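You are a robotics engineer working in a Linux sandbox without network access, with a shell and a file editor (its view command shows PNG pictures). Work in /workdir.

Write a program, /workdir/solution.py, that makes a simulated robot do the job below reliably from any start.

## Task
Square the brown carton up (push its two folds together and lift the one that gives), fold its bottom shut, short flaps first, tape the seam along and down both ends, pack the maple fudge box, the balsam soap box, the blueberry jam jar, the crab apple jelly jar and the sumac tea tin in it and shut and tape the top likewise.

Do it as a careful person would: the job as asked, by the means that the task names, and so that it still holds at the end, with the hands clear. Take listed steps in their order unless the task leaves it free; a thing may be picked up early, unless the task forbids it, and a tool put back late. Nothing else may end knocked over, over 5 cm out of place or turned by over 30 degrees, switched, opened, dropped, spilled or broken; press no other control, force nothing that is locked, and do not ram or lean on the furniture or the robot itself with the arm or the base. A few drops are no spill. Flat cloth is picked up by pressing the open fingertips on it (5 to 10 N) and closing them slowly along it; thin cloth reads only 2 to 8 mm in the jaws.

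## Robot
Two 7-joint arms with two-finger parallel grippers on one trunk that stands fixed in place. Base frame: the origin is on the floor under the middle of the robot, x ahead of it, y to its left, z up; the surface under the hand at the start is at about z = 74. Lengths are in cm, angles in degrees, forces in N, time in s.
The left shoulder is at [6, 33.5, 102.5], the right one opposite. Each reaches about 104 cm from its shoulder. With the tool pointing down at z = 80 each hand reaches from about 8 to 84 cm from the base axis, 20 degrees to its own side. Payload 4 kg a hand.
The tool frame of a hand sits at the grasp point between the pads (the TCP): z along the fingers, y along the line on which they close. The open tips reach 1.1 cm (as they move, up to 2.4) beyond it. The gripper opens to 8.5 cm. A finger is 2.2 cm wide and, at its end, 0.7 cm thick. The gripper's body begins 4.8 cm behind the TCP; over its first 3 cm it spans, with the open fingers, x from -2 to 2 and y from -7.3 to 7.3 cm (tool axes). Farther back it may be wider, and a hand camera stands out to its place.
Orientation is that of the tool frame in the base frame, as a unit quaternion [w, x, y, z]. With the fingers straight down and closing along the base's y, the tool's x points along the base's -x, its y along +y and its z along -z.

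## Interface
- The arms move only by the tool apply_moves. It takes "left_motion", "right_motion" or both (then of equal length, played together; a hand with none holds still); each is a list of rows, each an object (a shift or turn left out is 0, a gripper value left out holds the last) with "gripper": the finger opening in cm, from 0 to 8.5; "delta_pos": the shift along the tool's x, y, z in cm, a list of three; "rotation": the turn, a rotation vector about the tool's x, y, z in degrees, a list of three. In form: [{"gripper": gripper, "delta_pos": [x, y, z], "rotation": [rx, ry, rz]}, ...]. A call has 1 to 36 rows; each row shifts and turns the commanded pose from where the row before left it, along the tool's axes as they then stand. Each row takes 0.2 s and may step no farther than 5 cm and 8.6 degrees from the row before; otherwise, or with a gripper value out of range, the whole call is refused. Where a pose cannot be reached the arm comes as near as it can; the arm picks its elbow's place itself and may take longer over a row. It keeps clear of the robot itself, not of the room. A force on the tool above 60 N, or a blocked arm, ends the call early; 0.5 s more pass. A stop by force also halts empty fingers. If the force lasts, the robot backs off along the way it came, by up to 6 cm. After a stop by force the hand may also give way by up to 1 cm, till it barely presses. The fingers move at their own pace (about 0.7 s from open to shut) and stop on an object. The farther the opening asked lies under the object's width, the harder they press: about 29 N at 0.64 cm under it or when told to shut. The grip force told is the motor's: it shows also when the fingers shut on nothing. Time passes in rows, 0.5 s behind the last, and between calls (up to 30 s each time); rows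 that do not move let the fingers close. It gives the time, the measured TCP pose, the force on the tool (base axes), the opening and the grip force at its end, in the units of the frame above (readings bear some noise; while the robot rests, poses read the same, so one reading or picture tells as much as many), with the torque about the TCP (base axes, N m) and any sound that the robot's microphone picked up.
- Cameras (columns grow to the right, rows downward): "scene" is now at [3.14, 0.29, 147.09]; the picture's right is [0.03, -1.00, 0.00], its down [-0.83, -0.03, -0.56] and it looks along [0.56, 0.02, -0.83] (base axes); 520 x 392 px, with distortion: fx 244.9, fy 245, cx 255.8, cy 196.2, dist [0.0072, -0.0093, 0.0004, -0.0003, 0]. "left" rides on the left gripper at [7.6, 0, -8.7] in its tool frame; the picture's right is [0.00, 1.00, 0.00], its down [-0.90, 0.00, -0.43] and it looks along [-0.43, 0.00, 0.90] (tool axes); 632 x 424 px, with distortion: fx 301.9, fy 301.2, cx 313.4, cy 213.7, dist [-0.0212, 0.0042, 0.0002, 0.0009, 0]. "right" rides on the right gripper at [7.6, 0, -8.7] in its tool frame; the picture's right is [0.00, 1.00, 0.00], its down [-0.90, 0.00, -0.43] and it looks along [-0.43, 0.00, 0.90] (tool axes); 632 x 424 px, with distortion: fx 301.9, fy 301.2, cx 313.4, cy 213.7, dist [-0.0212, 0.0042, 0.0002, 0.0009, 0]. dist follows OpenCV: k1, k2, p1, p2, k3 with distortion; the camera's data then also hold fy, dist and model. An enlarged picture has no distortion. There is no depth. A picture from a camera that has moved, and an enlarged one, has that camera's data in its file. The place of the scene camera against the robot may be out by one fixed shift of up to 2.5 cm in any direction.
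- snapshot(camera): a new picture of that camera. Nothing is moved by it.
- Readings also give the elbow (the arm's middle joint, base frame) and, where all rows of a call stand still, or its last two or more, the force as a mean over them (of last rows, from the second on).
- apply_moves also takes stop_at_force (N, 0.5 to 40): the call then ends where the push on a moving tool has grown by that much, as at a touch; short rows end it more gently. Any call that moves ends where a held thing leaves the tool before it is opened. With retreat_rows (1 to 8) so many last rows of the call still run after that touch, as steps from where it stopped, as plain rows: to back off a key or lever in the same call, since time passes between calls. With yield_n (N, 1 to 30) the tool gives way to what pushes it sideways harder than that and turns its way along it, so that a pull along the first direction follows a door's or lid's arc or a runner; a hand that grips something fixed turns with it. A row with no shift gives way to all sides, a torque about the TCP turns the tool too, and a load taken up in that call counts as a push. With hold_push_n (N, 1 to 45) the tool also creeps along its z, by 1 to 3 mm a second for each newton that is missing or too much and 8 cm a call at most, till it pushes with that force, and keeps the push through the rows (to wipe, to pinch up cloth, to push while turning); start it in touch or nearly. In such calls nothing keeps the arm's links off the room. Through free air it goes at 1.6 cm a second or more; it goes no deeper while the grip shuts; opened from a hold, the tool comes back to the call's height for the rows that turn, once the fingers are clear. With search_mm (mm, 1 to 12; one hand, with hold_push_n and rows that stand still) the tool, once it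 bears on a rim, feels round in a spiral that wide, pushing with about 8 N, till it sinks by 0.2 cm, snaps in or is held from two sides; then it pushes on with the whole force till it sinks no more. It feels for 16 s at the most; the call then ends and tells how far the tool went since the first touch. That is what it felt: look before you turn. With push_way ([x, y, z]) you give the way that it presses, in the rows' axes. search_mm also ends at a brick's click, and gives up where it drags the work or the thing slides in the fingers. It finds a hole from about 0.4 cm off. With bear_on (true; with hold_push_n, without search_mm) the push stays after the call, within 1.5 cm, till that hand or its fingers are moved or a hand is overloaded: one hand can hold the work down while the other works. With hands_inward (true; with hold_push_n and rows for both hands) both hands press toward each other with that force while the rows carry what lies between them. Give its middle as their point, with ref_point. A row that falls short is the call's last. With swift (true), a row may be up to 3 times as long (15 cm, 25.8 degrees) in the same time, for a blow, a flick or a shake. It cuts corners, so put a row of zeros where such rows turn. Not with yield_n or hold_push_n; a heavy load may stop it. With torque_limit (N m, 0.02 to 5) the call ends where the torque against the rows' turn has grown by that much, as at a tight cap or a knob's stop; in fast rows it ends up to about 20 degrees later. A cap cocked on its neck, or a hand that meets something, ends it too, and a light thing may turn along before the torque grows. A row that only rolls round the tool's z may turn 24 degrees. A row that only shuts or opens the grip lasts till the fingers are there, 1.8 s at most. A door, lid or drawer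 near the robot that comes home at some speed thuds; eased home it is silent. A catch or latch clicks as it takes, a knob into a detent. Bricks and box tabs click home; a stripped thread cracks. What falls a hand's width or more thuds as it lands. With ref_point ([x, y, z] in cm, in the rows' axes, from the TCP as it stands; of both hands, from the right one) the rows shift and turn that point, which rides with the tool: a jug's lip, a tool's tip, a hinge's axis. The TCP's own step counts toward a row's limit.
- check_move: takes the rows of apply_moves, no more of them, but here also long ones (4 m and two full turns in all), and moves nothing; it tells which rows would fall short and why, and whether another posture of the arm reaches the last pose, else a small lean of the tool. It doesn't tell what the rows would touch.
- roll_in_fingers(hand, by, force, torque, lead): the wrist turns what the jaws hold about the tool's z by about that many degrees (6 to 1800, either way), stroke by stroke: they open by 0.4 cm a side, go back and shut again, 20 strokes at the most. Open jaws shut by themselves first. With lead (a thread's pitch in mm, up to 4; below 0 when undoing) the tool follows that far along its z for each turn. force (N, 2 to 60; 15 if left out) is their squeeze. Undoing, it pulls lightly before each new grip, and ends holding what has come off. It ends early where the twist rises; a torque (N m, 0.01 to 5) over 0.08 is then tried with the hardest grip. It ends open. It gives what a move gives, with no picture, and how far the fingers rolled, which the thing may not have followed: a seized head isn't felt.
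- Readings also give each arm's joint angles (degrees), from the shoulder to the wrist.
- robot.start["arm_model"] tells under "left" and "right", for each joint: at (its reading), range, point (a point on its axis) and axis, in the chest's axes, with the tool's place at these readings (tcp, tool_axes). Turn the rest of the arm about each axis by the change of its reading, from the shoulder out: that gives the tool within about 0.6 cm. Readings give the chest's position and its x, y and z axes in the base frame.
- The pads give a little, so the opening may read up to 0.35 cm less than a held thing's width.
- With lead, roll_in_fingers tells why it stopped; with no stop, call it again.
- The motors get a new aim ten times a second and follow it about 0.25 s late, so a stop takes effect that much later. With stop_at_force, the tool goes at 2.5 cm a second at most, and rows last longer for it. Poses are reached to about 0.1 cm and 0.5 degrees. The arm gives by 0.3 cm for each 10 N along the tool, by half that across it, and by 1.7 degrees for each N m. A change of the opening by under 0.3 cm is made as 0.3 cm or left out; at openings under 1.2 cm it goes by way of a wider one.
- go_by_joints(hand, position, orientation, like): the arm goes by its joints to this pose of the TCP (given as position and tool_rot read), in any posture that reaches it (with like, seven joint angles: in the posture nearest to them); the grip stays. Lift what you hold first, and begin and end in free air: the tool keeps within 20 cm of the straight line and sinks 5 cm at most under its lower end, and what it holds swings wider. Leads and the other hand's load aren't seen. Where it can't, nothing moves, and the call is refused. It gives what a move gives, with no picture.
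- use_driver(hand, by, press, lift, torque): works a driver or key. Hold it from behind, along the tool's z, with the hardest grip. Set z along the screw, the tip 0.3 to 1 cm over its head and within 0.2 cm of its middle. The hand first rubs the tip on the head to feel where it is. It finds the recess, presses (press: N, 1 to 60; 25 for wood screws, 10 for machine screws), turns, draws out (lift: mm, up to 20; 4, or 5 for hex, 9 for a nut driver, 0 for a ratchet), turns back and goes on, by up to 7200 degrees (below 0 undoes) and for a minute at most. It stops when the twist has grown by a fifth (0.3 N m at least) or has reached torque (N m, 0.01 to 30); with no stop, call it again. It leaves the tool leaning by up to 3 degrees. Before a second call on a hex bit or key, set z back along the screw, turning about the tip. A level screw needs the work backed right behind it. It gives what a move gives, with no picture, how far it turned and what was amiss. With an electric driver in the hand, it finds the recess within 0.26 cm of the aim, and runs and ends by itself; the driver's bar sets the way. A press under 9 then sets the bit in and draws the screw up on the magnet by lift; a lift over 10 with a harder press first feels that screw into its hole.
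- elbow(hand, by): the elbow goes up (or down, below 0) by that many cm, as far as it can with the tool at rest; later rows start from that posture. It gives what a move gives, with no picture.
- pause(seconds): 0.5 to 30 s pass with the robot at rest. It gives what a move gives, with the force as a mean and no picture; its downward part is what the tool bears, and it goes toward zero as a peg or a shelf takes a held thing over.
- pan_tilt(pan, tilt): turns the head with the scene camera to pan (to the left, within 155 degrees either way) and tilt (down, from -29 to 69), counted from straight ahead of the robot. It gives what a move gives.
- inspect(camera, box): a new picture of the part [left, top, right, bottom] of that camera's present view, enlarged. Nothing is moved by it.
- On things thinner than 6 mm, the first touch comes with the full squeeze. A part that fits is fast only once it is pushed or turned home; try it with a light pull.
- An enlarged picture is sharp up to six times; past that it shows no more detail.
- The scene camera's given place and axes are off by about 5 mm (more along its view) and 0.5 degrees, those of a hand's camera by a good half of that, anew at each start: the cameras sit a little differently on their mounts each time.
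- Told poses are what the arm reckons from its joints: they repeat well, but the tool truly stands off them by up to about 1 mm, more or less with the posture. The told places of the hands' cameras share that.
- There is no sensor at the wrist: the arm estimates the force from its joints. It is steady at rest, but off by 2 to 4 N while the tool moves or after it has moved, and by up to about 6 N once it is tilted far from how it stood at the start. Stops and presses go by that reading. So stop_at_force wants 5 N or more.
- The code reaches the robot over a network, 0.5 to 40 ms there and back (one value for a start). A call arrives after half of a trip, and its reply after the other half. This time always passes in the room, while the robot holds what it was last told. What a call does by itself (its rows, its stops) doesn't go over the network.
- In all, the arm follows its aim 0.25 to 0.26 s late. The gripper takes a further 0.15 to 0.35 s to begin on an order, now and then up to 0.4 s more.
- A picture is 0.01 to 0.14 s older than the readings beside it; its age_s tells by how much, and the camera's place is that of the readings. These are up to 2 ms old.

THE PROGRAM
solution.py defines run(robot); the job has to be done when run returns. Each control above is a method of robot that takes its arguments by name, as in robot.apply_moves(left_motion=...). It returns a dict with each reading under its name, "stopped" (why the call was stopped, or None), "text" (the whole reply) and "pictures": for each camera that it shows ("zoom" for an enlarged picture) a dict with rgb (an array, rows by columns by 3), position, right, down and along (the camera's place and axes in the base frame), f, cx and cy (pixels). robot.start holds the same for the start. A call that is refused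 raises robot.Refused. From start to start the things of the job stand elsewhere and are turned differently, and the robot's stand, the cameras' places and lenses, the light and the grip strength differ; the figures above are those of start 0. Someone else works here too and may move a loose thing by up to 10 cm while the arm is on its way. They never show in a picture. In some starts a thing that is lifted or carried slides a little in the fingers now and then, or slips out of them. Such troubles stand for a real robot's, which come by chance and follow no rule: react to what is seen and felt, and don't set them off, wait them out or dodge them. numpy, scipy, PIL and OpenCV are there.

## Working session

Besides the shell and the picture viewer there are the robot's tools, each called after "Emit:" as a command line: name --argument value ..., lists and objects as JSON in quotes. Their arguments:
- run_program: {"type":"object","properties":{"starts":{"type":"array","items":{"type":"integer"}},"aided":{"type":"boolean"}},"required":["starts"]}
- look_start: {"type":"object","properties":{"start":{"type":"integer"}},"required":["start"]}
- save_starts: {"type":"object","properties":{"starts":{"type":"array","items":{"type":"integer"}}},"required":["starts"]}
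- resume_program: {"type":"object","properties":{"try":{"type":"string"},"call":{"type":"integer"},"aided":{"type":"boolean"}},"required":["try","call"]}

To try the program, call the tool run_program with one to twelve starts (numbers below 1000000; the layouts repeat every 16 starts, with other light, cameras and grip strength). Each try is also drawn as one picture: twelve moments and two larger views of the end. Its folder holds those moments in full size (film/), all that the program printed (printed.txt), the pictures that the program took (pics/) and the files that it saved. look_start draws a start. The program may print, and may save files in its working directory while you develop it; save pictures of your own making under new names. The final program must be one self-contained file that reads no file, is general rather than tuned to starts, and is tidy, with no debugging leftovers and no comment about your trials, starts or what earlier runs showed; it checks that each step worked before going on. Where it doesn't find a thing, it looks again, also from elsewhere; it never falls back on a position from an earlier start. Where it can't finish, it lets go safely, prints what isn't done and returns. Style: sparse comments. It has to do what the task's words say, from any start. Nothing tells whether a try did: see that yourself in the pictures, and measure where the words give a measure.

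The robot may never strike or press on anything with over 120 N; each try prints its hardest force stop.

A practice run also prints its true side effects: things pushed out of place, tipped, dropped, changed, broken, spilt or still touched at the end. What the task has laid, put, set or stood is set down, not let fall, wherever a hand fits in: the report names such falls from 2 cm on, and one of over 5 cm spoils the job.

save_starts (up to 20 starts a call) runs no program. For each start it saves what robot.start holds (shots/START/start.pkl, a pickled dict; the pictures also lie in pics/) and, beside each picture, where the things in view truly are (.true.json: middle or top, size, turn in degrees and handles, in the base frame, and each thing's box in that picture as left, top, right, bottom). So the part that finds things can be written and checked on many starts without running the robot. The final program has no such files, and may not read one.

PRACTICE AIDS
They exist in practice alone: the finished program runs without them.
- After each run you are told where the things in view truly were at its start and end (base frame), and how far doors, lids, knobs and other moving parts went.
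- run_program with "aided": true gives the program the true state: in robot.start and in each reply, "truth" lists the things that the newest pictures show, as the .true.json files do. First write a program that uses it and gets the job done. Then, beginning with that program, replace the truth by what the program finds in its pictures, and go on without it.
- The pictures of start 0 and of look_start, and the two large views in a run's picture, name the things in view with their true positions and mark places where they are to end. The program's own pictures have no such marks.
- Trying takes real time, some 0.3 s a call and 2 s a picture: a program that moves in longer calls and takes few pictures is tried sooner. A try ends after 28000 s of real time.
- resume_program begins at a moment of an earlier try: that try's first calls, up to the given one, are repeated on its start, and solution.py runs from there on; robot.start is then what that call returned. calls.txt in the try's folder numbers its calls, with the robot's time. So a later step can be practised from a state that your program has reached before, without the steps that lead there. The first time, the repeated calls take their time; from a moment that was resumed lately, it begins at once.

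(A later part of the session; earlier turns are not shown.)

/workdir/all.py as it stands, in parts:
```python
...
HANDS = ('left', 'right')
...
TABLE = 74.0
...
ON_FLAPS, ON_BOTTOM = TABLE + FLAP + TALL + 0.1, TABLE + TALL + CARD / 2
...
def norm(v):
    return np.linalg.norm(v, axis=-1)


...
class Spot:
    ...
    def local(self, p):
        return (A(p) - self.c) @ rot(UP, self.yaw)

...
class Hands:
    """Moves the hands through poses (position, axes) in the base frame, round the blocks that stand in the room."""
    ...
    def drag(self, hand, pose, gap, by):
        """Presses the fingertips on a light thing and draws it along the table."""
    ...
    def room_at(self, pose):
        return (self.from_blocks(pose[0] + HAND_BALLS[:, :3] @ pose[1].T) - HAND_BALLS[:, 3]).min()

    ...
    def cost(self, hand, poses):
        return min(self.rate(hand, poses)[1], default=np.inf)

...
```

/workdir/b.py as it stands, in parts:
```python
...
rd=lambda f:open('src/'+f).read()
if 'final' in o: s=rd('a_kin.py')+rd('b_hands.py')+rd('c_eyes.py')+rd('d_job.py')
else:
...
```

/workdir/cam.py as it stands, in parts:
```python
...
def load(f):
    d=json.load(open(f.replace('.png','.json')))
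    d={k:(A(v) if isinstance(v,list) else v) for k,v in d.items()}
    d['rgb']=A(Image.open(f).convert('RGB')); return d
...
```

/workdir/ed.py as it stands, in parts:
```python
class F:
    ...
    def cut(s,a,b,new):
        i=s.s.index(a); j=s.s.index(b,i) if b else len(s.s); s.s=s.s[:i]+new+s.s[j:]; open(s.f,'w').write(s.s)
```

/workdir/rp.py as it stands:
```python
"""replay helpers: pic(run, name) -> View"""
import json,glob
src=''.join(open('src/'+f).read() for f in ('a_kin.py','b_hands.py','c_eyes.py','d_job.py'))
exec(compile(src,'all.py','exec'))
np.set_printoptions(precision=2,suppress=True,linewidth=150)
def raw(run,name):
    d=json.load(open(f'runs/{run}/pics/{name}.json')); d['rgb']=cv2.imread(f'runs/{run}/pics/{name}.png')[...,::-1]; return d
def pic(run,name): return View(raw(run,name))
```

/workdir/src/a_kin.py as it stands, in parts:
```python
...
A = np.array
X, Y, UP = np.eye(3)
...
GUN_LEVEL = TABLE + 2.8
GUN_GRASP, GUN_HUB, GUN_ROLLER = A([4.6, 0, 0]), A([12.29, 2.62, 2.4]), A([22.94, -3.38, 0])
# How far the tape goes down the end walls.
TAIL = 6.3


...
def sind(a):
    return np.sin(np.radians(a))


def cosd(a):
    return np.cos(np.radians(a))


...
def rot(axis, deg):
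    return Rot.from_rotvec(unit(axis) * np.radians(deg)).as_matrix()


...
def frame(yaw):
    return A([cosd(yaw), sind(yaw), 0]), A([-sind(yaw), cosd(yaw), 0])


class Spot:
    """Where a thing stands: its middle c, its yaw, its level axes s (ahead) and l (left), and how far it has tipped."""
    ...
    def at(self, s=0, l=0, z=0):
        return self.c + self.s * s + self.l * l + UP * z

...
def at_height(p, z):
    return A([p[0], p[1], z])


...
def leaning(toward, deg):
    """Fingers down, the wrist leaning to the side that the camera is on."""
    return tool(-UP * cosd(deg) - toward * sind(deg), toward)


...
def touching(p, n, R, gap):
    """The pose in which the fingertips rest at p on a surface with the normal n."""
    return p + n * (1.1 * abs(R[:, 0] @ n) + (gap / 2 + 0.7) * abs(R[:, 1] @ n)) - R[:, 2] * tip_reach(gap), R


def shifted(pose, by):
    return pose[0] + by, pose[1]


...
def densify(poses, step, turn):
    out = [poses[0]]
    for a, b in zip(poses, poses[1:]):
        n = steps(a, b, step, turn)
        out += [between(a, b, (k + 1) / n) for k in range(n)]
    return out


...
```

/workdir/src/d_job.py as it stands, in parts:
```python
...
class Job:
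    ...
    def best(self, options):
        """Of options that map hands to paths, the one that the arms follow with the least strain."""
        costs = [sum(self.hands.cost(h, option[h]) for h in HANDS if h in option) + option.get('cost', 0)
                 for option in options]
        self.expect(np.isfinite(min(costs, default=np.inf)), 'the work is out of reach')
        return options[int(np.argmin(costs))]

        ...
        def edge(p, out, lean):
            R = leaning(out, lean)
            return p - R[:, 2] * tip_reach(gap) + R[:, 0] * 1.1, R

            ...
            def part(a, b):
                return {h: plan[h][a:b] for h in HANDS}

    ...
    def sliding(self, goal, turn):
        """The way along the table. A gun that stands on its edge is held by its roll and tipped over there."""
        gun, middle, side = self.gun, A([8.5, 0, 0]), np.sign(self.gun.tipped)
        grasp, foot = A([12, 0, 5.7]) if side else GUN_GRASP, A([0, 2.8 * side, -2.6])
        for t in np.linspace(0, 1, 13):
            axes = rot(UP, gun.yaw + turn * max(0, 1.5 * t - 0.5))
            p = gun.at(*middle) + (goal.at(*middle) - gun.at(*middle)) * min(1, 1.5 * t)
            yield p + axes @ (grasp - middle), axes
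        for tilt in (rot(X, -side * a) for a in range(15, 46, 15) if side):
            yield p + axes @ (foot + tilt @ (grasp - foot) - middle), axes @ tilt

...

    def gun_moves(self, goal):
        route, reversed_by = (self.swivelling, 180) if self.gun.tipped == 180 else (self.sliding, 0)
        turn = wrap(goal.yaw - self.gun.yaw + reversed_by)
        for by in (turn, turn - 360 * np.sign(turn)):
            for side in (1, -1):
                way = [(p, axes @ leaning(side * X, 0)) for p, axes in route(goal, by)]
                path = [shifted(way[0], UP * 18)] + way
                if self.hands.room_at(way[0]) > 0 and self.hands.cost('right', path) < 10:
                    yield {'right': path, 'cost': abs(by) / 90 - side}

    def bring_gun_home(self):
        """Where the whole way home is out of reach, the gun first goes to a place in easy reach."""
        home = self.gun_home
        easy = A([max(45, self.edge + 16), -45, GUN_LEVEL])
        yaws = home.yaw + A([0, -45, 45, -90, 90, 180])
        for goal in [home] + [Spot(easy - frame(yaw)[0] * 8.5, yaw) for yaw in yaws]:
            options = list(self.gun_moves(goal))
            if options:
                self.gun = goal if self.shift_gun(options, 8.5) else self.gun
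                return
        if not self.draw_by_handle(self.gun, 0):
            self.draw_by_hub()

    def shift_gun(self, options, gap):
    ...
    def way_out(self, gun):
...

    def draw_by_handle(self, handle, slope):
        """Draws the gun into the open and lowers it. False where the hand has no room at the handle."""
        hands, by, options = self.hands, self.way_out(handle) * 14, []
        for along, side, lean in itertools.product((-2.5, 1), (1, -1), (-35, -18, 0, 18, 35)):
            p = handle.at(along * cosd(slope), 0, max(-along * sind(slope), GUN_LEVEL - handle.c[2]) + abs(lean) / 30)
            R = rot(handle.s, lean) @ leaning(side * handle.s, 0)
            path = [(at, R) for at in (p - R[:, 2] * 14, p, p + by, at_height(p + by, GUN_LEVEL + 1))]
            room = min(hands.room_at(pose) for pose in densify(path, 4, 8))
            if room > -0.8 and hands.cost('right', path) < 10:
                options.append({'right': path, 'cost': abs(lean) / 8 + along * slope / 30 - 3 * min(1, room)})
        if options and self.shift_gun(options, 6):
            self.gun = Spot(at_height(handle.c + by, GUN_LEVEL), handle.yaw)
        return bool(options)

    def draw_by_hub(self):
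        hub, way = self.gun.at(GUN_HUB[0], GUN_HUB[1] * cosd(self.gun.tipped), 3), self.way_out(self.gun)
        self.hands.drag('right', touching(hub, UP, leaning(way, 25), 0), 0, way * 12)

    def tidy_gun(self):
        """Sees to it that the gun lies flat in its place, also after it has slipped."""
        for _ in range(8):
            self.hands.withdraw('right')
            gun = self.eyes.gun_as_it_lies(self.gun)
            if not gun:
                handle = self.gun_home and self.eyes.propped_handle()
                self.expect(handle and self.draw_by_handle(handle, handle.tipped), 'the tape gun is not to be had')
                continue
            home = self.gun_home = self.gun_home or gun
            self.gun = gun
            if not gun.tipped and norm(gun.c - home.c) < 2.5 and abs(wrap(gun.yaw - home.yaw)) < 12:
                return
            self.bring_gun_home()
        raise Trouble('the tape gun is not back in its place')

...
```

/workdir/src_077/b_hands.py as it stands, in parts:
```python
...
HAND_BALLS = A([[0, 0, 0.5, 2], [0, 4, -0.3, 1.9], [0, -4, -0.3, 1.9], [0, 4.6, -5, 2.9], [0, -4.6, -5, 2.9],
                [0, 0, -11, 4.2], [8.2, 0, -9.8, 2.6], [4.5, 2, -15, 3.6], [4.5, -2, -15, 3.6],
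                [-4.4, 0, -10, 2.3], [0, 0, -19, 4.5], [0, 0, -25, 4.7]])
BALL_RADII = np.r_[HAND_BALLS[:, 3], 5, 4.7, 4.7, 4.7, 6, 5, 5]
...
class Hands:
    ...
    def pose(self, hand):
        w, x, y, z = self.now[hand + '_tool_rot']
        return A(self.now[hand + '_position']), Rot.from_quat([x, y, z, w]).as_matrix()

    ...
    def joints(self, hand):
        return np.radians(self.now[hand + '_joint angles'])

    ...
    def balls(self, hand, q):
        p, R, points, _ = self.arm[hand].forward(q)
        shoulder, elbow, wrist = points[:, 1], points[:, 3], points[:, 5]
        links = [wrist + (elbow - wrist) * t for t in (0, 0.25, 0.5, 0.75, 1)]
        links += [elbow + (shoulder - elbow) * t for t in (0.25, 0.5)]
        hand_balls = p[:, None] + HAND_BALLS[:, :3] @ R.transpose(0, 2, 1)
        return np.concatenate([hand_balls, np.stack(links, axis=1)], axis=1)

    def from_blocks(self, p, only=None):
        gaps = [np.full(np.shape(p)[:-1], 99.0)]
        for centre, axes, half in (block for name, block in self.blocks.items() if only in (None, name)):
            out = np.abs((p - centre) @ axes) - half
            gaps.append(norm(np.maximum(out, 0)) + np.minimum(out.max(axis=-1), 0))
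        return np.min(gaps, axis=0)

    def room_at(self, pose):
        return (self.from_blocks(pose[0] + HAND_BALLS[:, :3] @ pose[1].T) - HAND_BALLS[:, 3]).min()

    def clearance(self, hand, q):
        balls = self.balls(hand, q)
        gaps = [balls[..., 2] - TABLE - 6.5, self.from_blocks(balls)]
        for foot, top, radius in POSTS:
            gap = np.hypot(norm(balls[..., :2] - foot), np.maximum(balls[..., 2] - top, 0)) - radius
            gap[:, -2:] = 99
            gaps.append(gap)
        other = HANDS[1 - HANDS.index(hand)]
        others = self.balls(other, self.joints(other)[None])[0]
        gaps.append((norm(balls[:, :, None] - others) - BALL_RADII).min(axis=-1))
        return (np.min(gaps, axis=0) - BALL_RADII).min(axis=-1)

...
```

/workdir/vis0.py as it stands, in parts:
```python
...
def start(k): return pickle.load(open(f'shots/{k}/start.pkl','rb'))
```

```bash
cd /workdir && cat > /tmp/e.py <<'EOF'
import sys; sys.path.insert(0,'/workdir')
from ed import F
f=F('d_job.py')
f("""        if not self.draw_by_handle(self.gun, 0):
            self.draw_by_hub()
""","""        roll = Spot(self.gun.at(*ROLL_GRASP), self.gun.yaw)
        if not (abs(self.gun.tipped) == 90 and self.draw_gun(roll, 0, 8.5, roll.c[2]) or self.draw_gun(self.gun)):
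            self.drag_gun()
""")
f("A([12, 0, 5.7]) if side else GUN_GRASP","ROLL_GRASP if side else GUN_GRASP")
f.cut("    def draw_by_handle(","    def tidy_gun(",'''    def draw_gun(self, part, slope=0, gap=6, low=GUN_LEVEL):
        """Takes the gun by a part, draws it into the open and lowers it. False where the hand has no room there."""
        hands, by, options = self.hands, self.way_out(part) * 14, []
        for along, side, lean in itertools.product((-2, 1), (1, -1), (-35, -18, 0, 18, 35)):
            p = part.at(along * cosd(slope), 0, max(-along * sind(slope), low - part.c[2]) + abs(lean) / 30)
            R = rot(part.s, lean) @ leaning(side * part.s, 0)
            path = [(at, R) for at in (p - R[:, 2] * 14, p, p + by, at_height(p + by, low + 1))]
            room = min(hands.room_at(pose) for pose in densify(path, 4, 8))
            if room > -0.8 and hands.cost('right', path) < 10:
                options.append({'right': path, 'cost': abs(lean) / 8 + along * slope / 30 - 3 * min(1, room)})
        if options and self.shift_gun(options, gap):
            self.gun = Spot(at_height(part.c + by, GUN_LEVEL), part.yaw)
        return bool(options)

    def drag_gun(self):
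        gun, way = self.gun, self.way_out(self.gun)
        top = gun.at(GUN_HUB[0], GUN_HUB[1] * cosd(gun.tipped), 3 + 5.5 * abs(sind(gun.tipped)))
        self.hands.drag('right', touching(top, UP, leaning(way, 25), 0), 0, way * 12)

''')
f("self.draw_by_handle(handle, handle.tipped)","self.draw_gun(handle, handle.tipped)")
F('a_kin.py')("""A([22.94, -3.38, 0])
""","""A([22.94, -3.38, 0])
# Where the roll is taken when the gun stands on its edge.
ROLL_GRASP = A([12, 0, 5.7])
""")
EOF
python3 /tmp/e.py; sed -i 's/^SEED, AFTER = .*/SEED, AFTER = 2, 321/' x_drop2.py; ./b.py eyes=real from=069_start110:6 last=6 x=x_drop2.py; sed -n 319,324p runs/084_start110/calls.txt;  ./lg 084 319 324; (for k in 14 9 3; do timeout 500 python3 t_home.py $k 2>&1 | tail -12 & done; wait)
```

```text
resume runs/069_start110 call 112
319 818.2 s apply_moves
320 819.7 s apply_moves
321 821.2 s apply_moves
322 822.1 s apply_moves
323 825.8 s apply_moves
324 825.8 s snapshot
319 t818 take_gun:1840 r[52.7,-18.4,114.4] F[0,-4,-4] g2.2/42   
320 t820 drops:2122 r[41.9,-18.0,114.0] F[-1,-2,-2] g2.2/42   
321 t821 drops:2129 r[41.9,-17.9,114.0] F[0,-3,1] g8.0/0  thud 
322 t822 over_gun:869 r[41.9,-17.9,114.0] F[-1,-2,1] g8.5/0   
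323 t826 over_gun:869 r[34.0,-52.6,102.0] F[0,-2,1] g8.5/0   
[ 16. -12.] -151 180 drag 0.3
[ 24. -10.] -151 180 drag 0.6
[19. -9.] -146 0 drag 0.3
{'ok': 38, 'drag': 3, 'handle': 4}
[ 17. -10.] -169 90 drag 0.3
[  9. -10.] -164 180 drag 0.3
[  8. -11.] -174 -90 drag 0.2
[  1. -11.] -175 0 drag 0.2
[24. -5.] -146 0 drag 0.3
[18. -8.] -127 180 drag 0.3
[24. -9.] -162 180 drag 0.6
[ 16. -11.] -128 0 drag 0.3
[ 17. -10.] -149 0 drag 0.3
{'ok': 31, 'handle': 5, 'drag': 9}
[18. -6.] -138 0 drag 0.3
[21. -5.] -134 0 drag 0.3
[ 15. -11.] -107 180 drag 0.3
[15. -9.] -128 180 drag 0.3
[-16.  -8.] -66 0 drag 0.2
{'ok': 33, 'handle': 7, 'drag': 5}
```

Emit:
resume_program --try "084_start110" --call 321 --aided true

```text
start 110: the program ran to its end; ended at 952 s after 61 calls; force stops 0; side effects: gift tape gun is still touched; picture: runs/085_start110/film.png
truly, at the start (base frame, cm): brown carton middle [42.3, -2.1, 74.2], turned -94.0 degrees; maple fudge box middle [54.7, 30.8, 75.7], turned 92.0 degrees; brown carton inside top [37.8, -1.8, 82.8], turned -94.0 degrees; balsam soap box middle [52.6, 20.2, 75.4], turned -37.0 degrees; blueberry jam jar middle [20.7, 7.7, 77.0], turned -47.0 degrees; crab apple jelly jar middle [27.8, 32.1, 77.0], turned -4.0 degrees; sumac tea tin middle [43.9, 32.8, 77.1], turned -143.0 degrees; brown carton back top flap middle [50.4, -19.8, 75.2], turned to 0.0 degrees (shut 90.0, open 0.0); brown carton front top flap middle [51.6, -2.8, 74.2], turned to 0.0 degrees (shut 90.0, open 0.0); brown carton left top flap middle [51.5, 0.7, 74.9], turned to 0.0 degrees (shut 90.0, open 0.0); brown carton back wall middle [41.0, -19.1, 75.2], turned to 178.0 degrees (shut 90.0, open 0.0); carton leaflet middle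 [72.2, -25.8, 87.3], turned -105.0 degrees; brown carton left wall middle [42.6, 1.4, 74.9], turned to 2.0 degrees (shut 90.0, open 0.0); brown carton back bottom flap middle [31.7, -18.4, 75.2], turned to 0.0 degrees (shut 90.0, open 0.0); brown carton front bottom flap middle [32.9, -1.4, 74.2], turned to 0.0 degrees (shut 90.0, open 0.0); brown carton left bottom flap middle [33.6, 2.1, 74.9], turned to 0.0 degrees (shut 90.0, open 0.0)
truly, at the end (base frame, cm): brown carton middle [37.5, 3.0, 87.6], turned -151.0 degrees; maple fudge box middle [54.7, 30.8, 75.7], turned 92.0 degrees; brown carton inside top [41.7, -4.5, 92.1], turned -151.0 degrees; balsam soap box middle [52.6, 20.2, 75.4], turned -37.0 degrees; blueberry jam jar middle [20.7, 7.7, 77.0], turned -47.0 degrees; crab apple jelly jar middle [27.8, 32.1, 77.0], turned -4.0 degrees; sumac tea tin middle [43.9, 32.8, 77.1], turned -143.0 degrees; red tape gun middle [30.7, -24.7, 76.9], turned -163.0 degrees; brown carton back bottom flap middle [43.7, -9.4, 95.3], turned to 53.3 degrees (shut 90.0, open 0.0); brown carton right wall middle [30.8, -10.7, 87.6], turned to 87.7 degrees (shut 90.0, open 0.0); brown carton back wall middle [45.4, -12.4, 87.6], turned to 92.3 degrees (shut 90.0, open 0.0); brown carton right bottom flap middle [34.6, -8.7, 92.4], turned to 88.9 degrees (shut 90.0, open 0.0); brown carton right top flap middle [30.8, -10.6, 78.7], turned to -0.0 degrees (shut 90.0, open 0.0); brown carton back top flap middle [45.4, -12.4, 78.3], turned to 0.9 degrees (shut 90.0, open 0.0)
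truly, parts that move: brown carton back top flap turns from 90 (shut) to 0 (open) degrees: 0 at the start, 0 to 1.3 on the way, 0.9 at the end; brown carton front top flap turns from 90 (shut) to 0 (open) degrees: 0 at the start, 0 to 1.2 on the way, 1.2 at the end; brown carton left top flap turns from 90 (shut) to 0 (open) degrees: 0 at the start, 0 to 0 on the way, 0 at the end; brown carton back wall turns from 90 (shut) to 0 (open) degrees: 178 at the start, 92.3 to 178 on the way, 92.3 at the end; brown carton left wall turns from 90 (shut) to 0 (open) degrees: 2 at the start, 2 to 87.7 on the way, 87.7 at the end; brown carton back bottom flap turns from 90 (shut) to 0 (open) degrees: 0 at the start, 0 to 90.3 on the way, 53.3 at the end; brown carton front bottom flap turns from 90 (shut) to 0 (open) degrees: 0 at the start, 0 to 90.3 on the way, 53.3 at the end; brown carton left bottom flap turns from 90 (shut) to 0 (open) degrees: 0 at the start, 0 to 90 on the way, 88.9 at the end
Stopped in step 6 drops : the right hand finds no way to its work line 1777 call 373
```

```bash
cd /workdir && grep -v "over_gun" runs/085_start110/log.txt | sed 's/, /,/g; s/ appl / /; s/the commanded pose.*//' | cut -c1-170 | head -60
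```

```text
=== step 6 drops after call 112
EYE 330 gun_as_it_lies tipped 180 ([61.9,-17.3,76.8],215) score 1.02
SEEN 330 gun_as_it_lies (array([ 61.9,-17.3, 76.8]),215,180) true None None None
331 t838 shift_gun:1777 r[51.8,-23.8,102.0] F[0,-2,1] g6.0/0   
332 t839 shift_gun:1777 r[61.2,-17.7,90.8] F[-1,-1,2] g6.0/0   
333 t845 shift_gun:1778 r[61.1,-17.7,76.8] F[-1,-2,2] g6.0/0   
334 t847 shift_gun:1779 r[61.1,-17.7,76.8] F[0,-2,0] g2.2/42   
335 t854 shift_gun:1780 r[47.6,-21.3,77.9] F[0,-1,-3] g2.2/41   
336 t855 shift_gun:1781 r[47.6,-21.3,77.8] F[0,-1,1] g6.0/0   
337 t857 withdraw:377 r[47.6,-21.3,89.8] F[-2,1,0] g6.0/0   
EYE 345 gun_as_it_lies tipped 180 [48.9,-21.1] 217 err [0.17,3.98,-0.0] -1.8 score 1.08
SEEN 345 gun_as_it_lies (array([ 48.9,-21.1, 76.8]),217,180) true [40.8,-24.7,76.7] -141.0 176
346 t876 shift_gun:1777 go_b r[42.5,-22.9,99.6] F[-1,-2,1] g8.5/0   q[-44,17,-68,109,15,55,-80] 
347 t878 shift_gun:1777 go_b r[46.8,-21.3,95.6] F[0,-2,1] g8.5/0   q[-12,24,-32,98,7,60,-120] 
348 t881 shift_gun:1777 go_b r[52.4,-18.5,94.8] F[-2,0,1] g8.5/0   q[25,29,12,87,-6,65,-154] 
349 t889 shift_gun:1778 r[52.4,-18.5,76.8] F[0,-1,2] g8.5/0   
350 t891 shift_gun:1779 r[52.4,-18.5,76.8] F[-1,-1,2] g2.2/41   
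351 t910 shift_gun:1780 r[45.1,-32.7,106.0] F[-1,0,2] g1.2/0 stopped in row 33 (right hand): the held thing left the tool; 
352 t911 shift_gun:1781 r[45.0,-32.8,106.0] F[-1,0,2] g8.5/0   
EYE 358 gun_as_it_lies [38.2,-20.4] 198 err [9.76,-0.47,-0.0] -19.4 score 0.94
SEEN 358 gun_as_it_lies (array([ 38.2,-20.4, 76.8]),198,0) true [41.5,-24.6,76.7] -143.0 176
359 t927 shift_gun:1777 go_b r[29.1,-38.8,94.2] F[0,0,0] g8.5/0   q[3,-2,-4,133,22,51,24] like[-6,-1,-13,132,21,51,25] 
360 t931 shift_gun:1777 go_b r[17.3,-47.6,89.6] F[-2,-1,1] g8.5/0   q[-35,9,-21,140,30,52,83] 
361 t933 shift_gun:1777 go_b r[28.4,-37.6,89.4] F[-2,-1,0] g8.5/0   q[-37,20,-54,129,32,58,109] 
362 go_by_joints REFUSED it found no way there; nothing moved
363 t934 shift_gun:1777 go_b r[24.9,-42.4,88.8] F[-3,-2,0] g8.5/0   q[-40,25,-56,132,40,65,116] 
364 go_by_joints REFUSED it found no way there; nothing moved
365 go_by_joints REFUSED it found no way there; nothing moved
366 t936 shift_gun:1777 go_b r[28.6,-36.6,91.2] F[0,-1,1] g8.5/0   q[-42,30,-74,126,40,72,121] 
367 go_by_joints REFUSED it found no way there; nothing moved
368 go_by_joints REFUSED it found no way there; nothing moved
369 t937 shift_gun:1777 go_b r[35.2,-34.7,92.7] F[0,-1,0] g8.5/0   q[-42,36,-80,118,46,78,122] 
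370 go_by_joints REFUSED it found no way there; nothing moved
371 go_by_joints REFUSED it found no way there; nothing moved
372 t938 shift_gun:1777 go_b r[34.5,-33.9,87.6] F[0,-2,2] g8.5/0   q[-38,52,-82,119,53,84,120] 
373 go_by_joints REFUSED it found no way there; nothing moved
STOP the right hand finds no way to its work
375 t940 withdraw:377 l[33.6,-9.6,101.1] F[0,2,0] g6.9/0 stopped in row 5 (left hand): the held thing left the tool; 
376 t941 withdraw:377 l[33.6,-9.6,104.0] F[0,1,-1] g6.9/0   
377 t942 withdraw:377 r[35.2,-33.0,99.6] F[-1,-2,0] g8.5/0   
378 t945 back_off:383 go_b l[44.9,11.2,101.6] F[-1,0,2] g6.9/0   q[5,36,-61,85,44,91,84] 
379 t948 back_off:383 go_b l[43.7,31.2,101.8] F[1,0,1] g6.9/0   q[-42,35,-82,96,39,87,111] 
380 t951 back_off:383 go_b l[34.0,45.0,103.0] F[0,2,2] g6.9/0   q[-88,37,-104,107,36,85,135] 
381 t952 back_off:383 r[34.0,-45.0,103.0] F[0,-2,2] g8.5/0   
```

View /workdir/runs/085_start110/film.png

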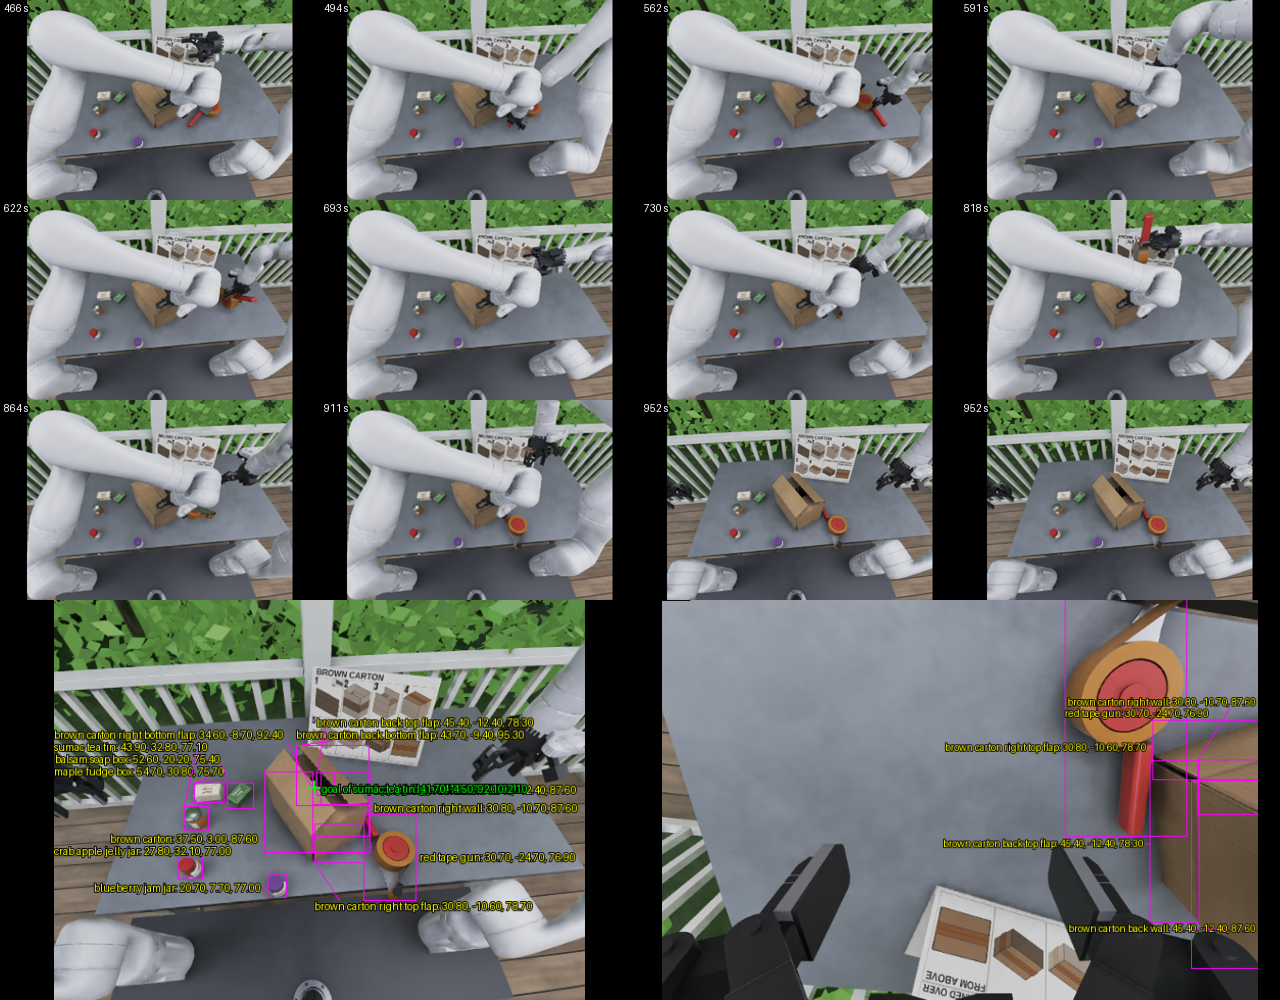

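```bash
cd /workdir && grep -n "l\[" runs/069_start110/log.txt | awk -F'[: ]' '$2>100 && $2<=112' | cut -c1-200 | tail -4; cat > t_tmp.py <<'EOF'
from rp import *
import pickle
st=pickle.load(open('shots/2000/start.pkl','rb'))
class R: start=st
H=Hands(R)
box=Spot([42,-4.5,ON_FLAPS],29)
g=Spot([38.2,-20.4,76.8],198)
print(box.local(A([33.6,-9.6,95])))
EOF
python3 t_tmp.py; sed -n '/def shut/,/def aside/p' src/d_job.py
```

```text
107:105 t260 shut:1591 appl l[32.0,-2.7,105.7] F[2,1,0] g7.0/0   
110:108 t268 shut:1595 appl l[35.4,-8.6,95.1] F[3,2,6] g7.1/1   
111:109 t271 shut:1596 appl l[35.5,-8.7,94.7] F[3,2,19] g7.2/6   
[-9.82 -0.39  2.3 ]
    def shut(self):
        """Short flaps first. Ends with the left hand holding both long flaps down at the near end."""
        hands = self.hands

        def on_edge(box, angle, lift=0.0):
            """Pressing on the flap's edge folds it without pushing the light carton away."""
            along, n = flap_axes(-box.l, angle)
            R, reach = leaning(-box.l, 25), FLAP - np.interp(angle, [15, 45], [0.35, 0.1])
            if angle <= 55:
                return box.at(3, -8.67, lift) + along * reach - R[:, 2] * tip_reach(6), R
            return touching(box.at(3, -8.67, lift) + along * 6.8 + n * CARD / 2, n, R, 6)

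        def right_flap(box):
            return [on_edge(box, 0, 2.5)] + [on_edge(box, a) for a in (0, 25, 50, 70, 90)]

        hands.park(*HANDS)
        box = self.retry(lambda: self.take_by_flap(right_flap))

        def short_flap(end):
            R, poses = leaning(-box.s, 10 + 10 * end), []
            for angle in np.linspace(-15, 135 if self.packed and end < 0 else 138, 11):
                along, n = flap_axes(end * box.s, angle)
                poses.append(touching(box.at(end * LONG / 2, 2.2, -0.4) + along * 6.8 + n * CARD, n, R, 0))
            high = box.c[2] + FLAP + 4
            return [(at_height(poses[0][0], high), R)] + poses + [(at_height(poses[-1][0], high), R)]

        def on_tips(lift):
            return touching(box.at(0, 4.5, lift - 0.3), UP, leaning(box.l, 0), 8.5)

        def astride(angle, lift=0.0):
            along, n = flap_axes(box.l, angle)
            p = box.at(-8.5, 8.67 - 3.5, lift) + along * np.interp(angle, [30, 90], [6.8, 5.17]) + n * CARD / 2
            return touching(p, UP, leaning(-box.s, 30), 7)

        far, near = short_flap(1), short_flap(-1)
        passing = (box.at(0, 4.5, FLAP + 4), leaning(-box.s, 10))
        left_flap = [astride(-12, 4.5)] + [astride(a) for a in range(-12, 91, 6)]
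        hands.travel('left', far + near + [on_tips(12), on_tips(0), on_tips(12)] + left_flap
                     + self.aside(box, astride(90)), gap=0)
        hands.go(left=far[1:-1], step=2, rest=2)
        hands.go(left=[far[-1], passing, near[0]])
        hands.go(left=near[1:-1], step=2, rest=2)
        hands.go(left=[near[-1], on_tips(12)])
        hands.go(left=on_tips(5), grip={'left': 8.5}, rest=3)
        hands.go(left=on_tips(0), step=1.2)

        self.let_flap_go()
        hands.go(right=on_edge(box, 0, 2.5), grip={'right': 6})
        hands.go(right=[on_edge(box, a) for a in range(0, 51, 5)], step=0.7)
        hands.go(left=[on_tips(12), left_flap[0]], grip={'left': 7})
        hands.go(right=[on_edge(box, a) for a in range(60, 91, 10)], step=1)
        level = hands.bear('right', 18) - on_edge(box, 90)[0][2]
        self.expect(abs(level) < 0.8, 'the right long flap is not down')
        hands.go(left=left_flap[1:], step=1.2)
        level = hands.bear('left', 20) - astride(90)[0][2]
        self.expect(abs(level) < 0.8, 'the left long flap is not down')
        hands.lift_off('right')
        hands.go(right=shifted(hands.aim['right'], UP * 5 - box.l * 8))
        self.block(box, HALF_LONG, HALF_WIDE, box.c[2] + 0.3)

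    def aside(self, box, pose):
```

```bash
cd /workdir && cat > /tmp/e.py <<'EOF'
import sys; sys.path.insert(0,'/workdir')
from ed import F
f=F('b_hands.py')
f("""    def room_at(self, pose):
        return (self.from_blocks(pose[0] + HAND_BALLS[:, :3] @ pose[1].T) - HAND_BALLS[:, 3]).min()
""","""    def from_arm(self, p, hand):
        return (norm(p[..., None, :] - self.balls(hand, self.joints(hand)[None])[0]) - BALL_RADII).min(axis=-1)

    def room_at(self, pose, other=None):
        p = pose[0] + HAND_BALLS[:, :3] @ pose[1].T
        gaps = np.minimum(self.from_blocks(p), self.from_arm(p, other) - 4 if other else 99)
        return (gaps - HAND_BALLS[:, 3]).min()
""")
f("""        other = HANDS[1 - HANDS.index(hand)]
        others = self.balls(other, self.joints(other)[None])[0]
        gaps.append((norm(balls[:, :, None] - others) - BALL_RADII).min(axis=-1))
""","")
f("gaps = [balls[..., 2] - TABLE - 6.5, self.from_blocks(balls)]","gaps = [balls[..., 2] - TABLE - 6.5, self.from_blocks(balls), self.from_arm(balls, HANDS[hand == 'left'])]")
f=F('d_job.py')
f("""                if self.hands.room_at(way[0]) > 0 and self.hands.cost('right', path) < 10:
""","""                if self.room_along(path[:2]) > 0 and self.hands.cost('right', path) < 10:
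""")
f("""            room = min(hands.room_at(pose) for pose in densify(path, 4, 8))
""","""            room = self.room_along(path)
""")
f("""    def gun_moves(self, goal):""","""    def room_along(self, path):
        return min(self.hands.room_at(pose, 'left') for pose in densify(path, 4, 8))

    def gun_moves(self, goal):""")
EOF
python3 /tmp/e.py; sed -i 's/^SEED, AFTER = .*/SEED, AFTER = 2, 352/' x_drop2.py; ./b.py eyes=real from=069_start110:6 last=6 x=x_drop2.py
```

```text
resume runs/069_start110 call 112
```

Emit:
resume_program --try "085_start110" --call 352 --aided true

```text
start 110: the program ran to its end; ended at 1247 s after 128 calls; force stops 0; side effects: none; picture: runs/086_start110/film.png
truly, at the start (base frame, cm): brown carton middle [42.3, -2.1, 74.2], turned -94.0 degrees; maple fudge box middle [54.7, 30.8, 75.7], turned 92.0 degrees; brown carton inside top [37.8, -1.8, 82.8], turned -94.0 degrees; balsam soap box middle [52.6, 20.2, 75.4], turned -37.0 degrees; blueberry jam jar middle [20.7, 7.7, 77.0], turned -47.0 degrees; crab apple jelly jar middle [27.8, 32.1, 77.0], turned -4.0 degrees; sumac tea tin middle [43.9, 32.8, 77.1], turned -143.0 degrees; brown carton back top flap middle [50.4, -19.8, 75.2], turned to 0.0 degrees (shut 90.0, open 0.0); brown carton front top flap middle [51.6, -2.8, 74.2], turned to 0.0 degrees (shut 90.0, open 0.0); brown carton left top flap middle [51.5, 0.7, 74.9], turned to 0.0 degrees (shut 90.0, open 0.0); brown carton back wall middle [41.0, -19.1, 75.2], turned to 178.0 degrees (shut 90.0, open 0.0); carton leaflet middle [72.2, -25.8, 87.3], turned -105.0 degrees; brown carton left wall middle [42.6, 1.4, 74.9], turned to 2.0 degrees (shut 90.0, open 0.0); brown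 carton back bottom flap middle [31.7, -18.4, 75.2], turned to 0.0 degrees (shut 90.0, open 0.0); brown carton front bottom flap middle [32.9, -1.4, 74.2], turned to 0.0 degrees (shut 90.0, open 0.0); brown carton left bottom flap middle [33.6, 2.1, 74.9], turned to 0.0 degrees (shut 90.0, open 0.0)
truly, at the end (base frame, cm): brown carton middle [37.5, 3.1, 87.6], turned -150.0 degrees; maple fudge box middle [54.7, 30.8, 75.7], turned 92.0 degrees; brown carton inside top [41.8, -4.5, 92.1], turned -150.0 degrees; balsam soap box middle [52.6, 20.2, 75.4], turned -37.0 degrees; blueberry jam jar middle [20.7, 7.7, 77.0], turned -47.0 degrees; crab apple jelly jar middle [27.8, 32.1, 77.0], turned -4.0 degrees; sumac tea tin middle [43.9, 32.8, 77.1], turned -143.0 degrees; brown carton right wall middle [30.9, -10.7, 87.6], turned to 87.7 degrees (shut 90.0, open 0.0); brown carton back bottom flap middle [43.8, -9.4, 95.3], turned to 53.3 degrees (shut 90.0, open 0.0); brown carton back wall middle [45.5, -12.4, 87.6], turned to 92.3 degrees (shut 90.0, open 0.0); brown carton right bottom flap middle [34.7, -8.7, 92.4], turned to 88.9 degrees (shut 90.0, open 0.0); brown carton right top flap middle [30.9, -10.6, 78.7], turned to -0.0 degrees (shut 90.0, open 0.0); brown carton back top flap middle [45.4, -12.3, 78.3], turned to 0.6 degrees (shut 90.0, open 0.0)
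truly, parts that move: brown carton back top flap turns from 90 (shut) to 0 (open) degrees: 0 at the start, 0 to 1.4 on the way, 0.6 at the end; brown carton front top flap turns from 90 (shut) to 0 (open) degrees: 0 at the start, 0 to 1.2 on the way, 1.2 at the end; brown carton left top flap turns from 90 (shut) to 0 (open) degrees: 0 at the start, 0 to 0 on the way, 0 at the end; brown carton back wall turns from 90 (shut) to 0 (open) degrees: 178 at the start, 92.3 to 178 on the way, 92.3 at the end; brown carton left wall turns from 90 (shut) to 0 (open) degrees: 2 at the start, 2 to 87.7 on the way, 87.7 at the end; brown carton back bottom flap turns from 90 (shut) to 0 (open) degrees: 0 at the start, 0 to 90.3 on the way, 53.3 at the end; brown carton front bottom flap turns from 90 (shut) to 0 (open) degrees: 0 at the start, 0 to 90.3 on the way, 53.3 at the end; brown carton left bottom flap turns from 90 (shut) to 0 (open) degrees: 0 at the start, 0 to 90 on the way, 88.9 at the end
drop 0 slip 0.47 call 394
drop 1 back 0.29 call 426
drop 2 near 0.09 call 461
Stopped in step 6 drops : the right hand finds no way to its work line 352 call 471
```

```bash
cd /workdir && grep  "SEEN\|DROP\|stopped\|REFUSED\|drag\|STOP" runs/086_start110/log.txt | sed 's/, /,/g; s/ appl / /; s/the commanded pose.*//' | cut -c1-170 | head -60
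```

```text
SEEN 358 gun_as_it_lies (array([ 47.8,-22.6, 76.8]),214,-90) true None None None
SEEN 371 gun_as_it_lies (array([ 31.9,-61.6, 76.8]),-4,0) true [40.8,-60.4,76.9] -4.0 0
SEEN 384 gun_as_it_lies (array([ 31.3,-53.2, 76.8]),12,0) true [39.5,-49.8,76.9] 12.0 0
393 t1022 take_gun:1849 r[44.8,-30.6,105.9] F[2,-4,1] g0.0/34 stopped in row 13 (right hand): the held thing left the tool; 
DROP 0 slip call 394
SEEN 402 gun_as_it_lies (array([ 44.7,-33.3, 76.8]),34,0) true [35.3,-52.5,85.9] -12.0 61
SEEN 415 gun_as_it_lies (array([ 31.1,-53.5, 76.8]),13,0) true [39.3,-50.0,76.9] 12.0 0
DROP 1 back call 426
SEEN 435 gun_as_it_lies (array([ 58.9,-51.5, 76.8]),132,180) true [49.2,-28.3,104.2] -17.0 82
442 t1176 shift_gun:1785 r[26.9,-54.3,78.8] F[-1,-1,1] g2.2/41 stopped in row 10 (right hand): the force on the tool changed by as much as was asked; 
SEEN 450 gun_as_it_lies (array([ 31.1,-53.4, 76.8]),13,0) true [39.3,-49.9,76.9] 12.0 0
DROP 2 near call 461
SEEN 470 gun_as_it_lies (array([ 67. ,-12. , 76.8]),-99,180) true [53.1,-18.3,110.2] -12.0 90
471 t1233 drag:352 r[54.0,-24.0,102.0] F[-1,-1,0] g0.0/34   
STOP the right hand finds no way to its work
473 t1234 withdraw:377 l[33.6,-9.5,101.1] F[0,1,0] g6.9/0 stopped in row 5 (left hand): the held thing left the tool; 
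```

```bash
cd /workdir && sed -n '/^def leaning/,/^def shifted/p' src/a_kin.py; cat > /tmp/e.py <<'EOF'
import sys; sys.path.insert(0,'/workdir')
from ed import F
f=F('d_job.py')
f.cut("    def drag_gun(","    def tidy_gun(",'''    def drag_gun(self):
        gun, by, options = self.gun, self.way_out(self.gun) * 12, []
        top = gun.at(GUN_HUB[0], GUN_HUB[1] * cosd(gun.tipped), 3 + 5.5 * abs(sind(gun.tipped)))
        for yaw, lean in itertools.product(range(0, 360, 45), (-20, 20)):
            press = touching(top, UP, leaning(frame(yaw)[0], lean), 0)
            path = [shifted(press, UP * 12), press, shifted(press, by)]
            options.append({'right': path, 'cost': -3 * min(2, self.room_along([shifted(p, UP * 3) for p in path]))})
        self.hands.drag('right', self.best(options)['right'][1], 0, by)

''')
f("self.room_along([shifted(p, UP * 3) for p in path])","self.room_along(path)")
EOF
python3 /tmp/e.py; sed -i 's/^SEED, AFTER = .*/SEED, AFTER = 3, 461/' x_drop2.py; ./b.py eyes=real from=069_start110:6 last=6 x=x_drop2.py
```

```text
def leaning(toward, deg):
    """Fingers down, the wrist leaning to the side that the camera is on."""
    return tool(-UP * cosd(deg) - toward * sind(deg), toward)


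def tip_reach(gap):
    return 2.38 - 1.25 * (gap / 8.5) ** 2.4


def touching(p, n, R, gap):
    """The pose in which the fingertips rest at p on a surface with the normal n."""
    return p + n * (1.1 * abs(R[:, 0] @ n) + (gap / 2 + 0.7) * abs(R[:, 1] @ n)) - R[:, 2] * tip_reach(gap), R


def shifted(pose, by):
resume runs/069_start110 call 112
```

Emit:
resume_program --try "086_start110" --call 461 --aided true

```text
start 110: the program ran to its end; ended at 1267 s after 32 calls; force stops 0; side effects: none; picture: runs/087_start110/film.png
truly, at the start (base frame, cm): brown carton middle [42.3, -2.1, 74.2], turned -94.0 degrees; maple fudge box middle [54.7, 30.8, 75.7], turned 92.0 degrees; brown carton inside top [37.8, -1.8, 82.8], turned -94.0 degrees; balsam soap box middle [52.6, 20.2, 75.4], turned -37.0 degrees; blueberry jam jar middle [20.7, 7.7, 77.0], turned -47.0 degrees; crab apple jelly jar middle [27.8, 32.1, 77.0], turned -4.0 degrees; sumac tea tin middle [43.9, 32.8, 77.1], turned -143.0 degrees; brown carton back top flap middle [50.4, -19.8, 75.2], turned to 0.0 degrees (shut 90.0, open 0.0); brown carton front top flap middle [51.6, -2.8, 74.2], turned to 0.0 degrees (shut 90.0, open 0.0); brown carton left top flap middle [51.5, 0.7, 74.9], turned to 0.0 degrees (shut 90.0, open 0.0); brown carton back wall middle [41.0, -19.1, 75.2], turned to 178.0 degrees (shut 90.0, open 0.0); carton leaflet middle [72.2, -25.8, 87.3], turned -105.0 degrees; brown carton left wall middle [42.6, 1.4, 74.9], turned to 2.0 degrees (shut 90.0, open 0.0); brown carton back bottom flap middle [31.7, -18.4, 75.2], turned to 0.0 degrees (shut 90.0, open 0.0); brown carton front bottom flap middle [32.9, -1.4, 74.2], turned to 0.0 degrees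 (shut 90.0, open 0.0); brown carton left bottom flap middle [33.6, 2.1, 74.9], turned to 0.0 degrees (shut 90.0, open 0.0)
truly, at the end (base frame, cm): brown carton middle [37.2, 2.9, 87.6], turned -150.0 degrees; maple fudge box middle [54.7, 30.8, 75.7], turned 92.0 degrees; brown carton inside top [41.5, -4.6, 92.1], turned -150.0 degrees; balsam soap box middle [52.6, 20.2, 75.4], turned -37.0 degrees; blueberry jam jar middle [20.7, 7.7, 77.0], turned -47.0 degrees; crab apple jelly jar middle [27.8, 32.1, 77.0], turned -4.0 degrees; sumac tea tin middle [43.9, 32.8, 77.1], turned -143.0 degrees; brown carton back bottom flap middle [43.5, -9.4, 95.3], turned to 53.3 degrees (shut 90.0, open 0.0); brown carton right wall middle [30.6, -10.8, 87.6], turned to 87.7 degrees (shut 90.0, open 0.0); brown carton back wall middle [45.2, -12.4, 87.6], turned to 92.3 degrees (shut 90.0, open 0.0); brown carton right bottom flap middle [34.5, -8.8, 92.4], turned to 88.9 degrees (shut 90.0, open 0.0); brown carton right top flap middle [30.6, -10.8, 78.7], turned to -0.0 degrees (shut 90.0, open 0.0); brown carton back top flap middle [45.2, -12.4, 78.3], turned to 0.9 degrees (shut 90.0, open 0.0)
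truly, parts that move: brown carton back top flap turns from 90 (shut) to 0 (open) degrees: 0 at the start, 0 to 1.7 on the way, 0.9 at the end; brown carton front top flap turns from 90 (shut) to 0 (open) degrees: 0 at the start, 0 to 1 on the way, 1 at the end; brown carton left top flap turns from 90 (shut) to 0 (open) degrees: 0 at the start, 0 to 0 on the way, 0 at the end; brown carton back wall turns from 90 (shut) to 0 (open) degrees: 178 at the start, 92.3 to 178 on the way, 92.3 at the end; brown carton left wall turns from 90 (shut) to 0 (open) degrees: 2 at the start, 2 to 87.7 on the way, 87.7 at the end; brown carton back bottom flap turns from 90 (shut) to 0 (open) degrees: 0 at the start, 0 to 90.3 on the way, 53.3 at the end; brown carton front bottom flap turns from 90 (shut) to 0 (open) degrees: 0 at the start, 0 to 90.3 on the way, 53.3 at the end; brown carton left bottom flap turns from 90 (shut) to 0 (open) degrees: 0 at the start, 0 to 90 on the way, 88.9 at the end
Stopped in step 6 drops : the tape gun is not to be had line 1828 call 485
```

```bash
cd /workdir && grep  "SEEN\|DROP\|stopped\|REFUSED\|drag\|STOP\|EYE" runs/087_start110/log.txt | sed 's/, /,/g; s/ appl / /; s/the commanded pose.*//' | cut -c1-170 | head; cat crop.py | head -30; ls runs/087_start110/pics/*.png | tr '\n' ' ' | sed 's#runs/087_start110/pics/##g'; python3 crop.py 087_start110 'pics/*right.png' 3 0.6
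```

```text
EYE 473 gun_as_it_lies None score 0.09
SEEN 473 gun_as_it_lies None true None None None
SEEN 485 propped_handle (array([61.,-3.,78.]),60,60) true None None None
STOP the tape gun is not to be had
487 t1256 withdraw:377 l[33.5,-9.6,101.5] F[-1,2,0] g6.9/0 stopped in row 6 (left hand): the held thing left the tool; 
import sys,glob
from PIL import Image, ImageDraw
# crop.py run pattern cols scale [l t r b]
run,pat,cols,scale=sys.argv[1],sys.argv[2],int(sys.argv[3]),float(sys.argv[4])
box=list(map(int,sys.argv[5:9])) if len(sys.argv)>8 else None
run=sorted(glob.glob('runs/*'))[-1] if run=='last' else sorted(glob.glob(f'runs/{run}*'))[-1]
sl=slice(None)
if '@' in pat:
    pat,s=pat.split('@'); sl=slice(*[int(x) if x else None for x in s.split(':')])
fs=[f for f in sorted(glob.glob(f'{run}/{pat}')) if '/000_' not in f][sl]
ims=[]
for f in fs:
    im=Image.open(f).convert('RGB')
    if box: im=im.crop(box)
    im=im.resize((int(im.width*scale),int(im.height*scale)),Image.LANCZOS)
    ImageDraw.Draw(im).text((3,3),f.split('/')[-1],fill=(255,255,0)); ims.append(im)
w=max(i.width for i in ims);h=max(i.height for i in ims)
M=Image.new('RGB',(w*min(cols,len(ims)),h*((len(ims)+cols-1)//cols)))
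for k,i in enumerate(ims): M.paste(i,((k%cols)*w,(k//cols)*h))
M.save('v/m.png'); print(run,len(ims),M.size)
527_right.png 529_right.png 531_right.png 534_right.png 536_right.png 538_right.png 540_right.png 542_right.png 544_right.png 546_right.png 549_right.png 550_scene.png 557_scene.png runs/087_start110 11 (1137, 1016)
```

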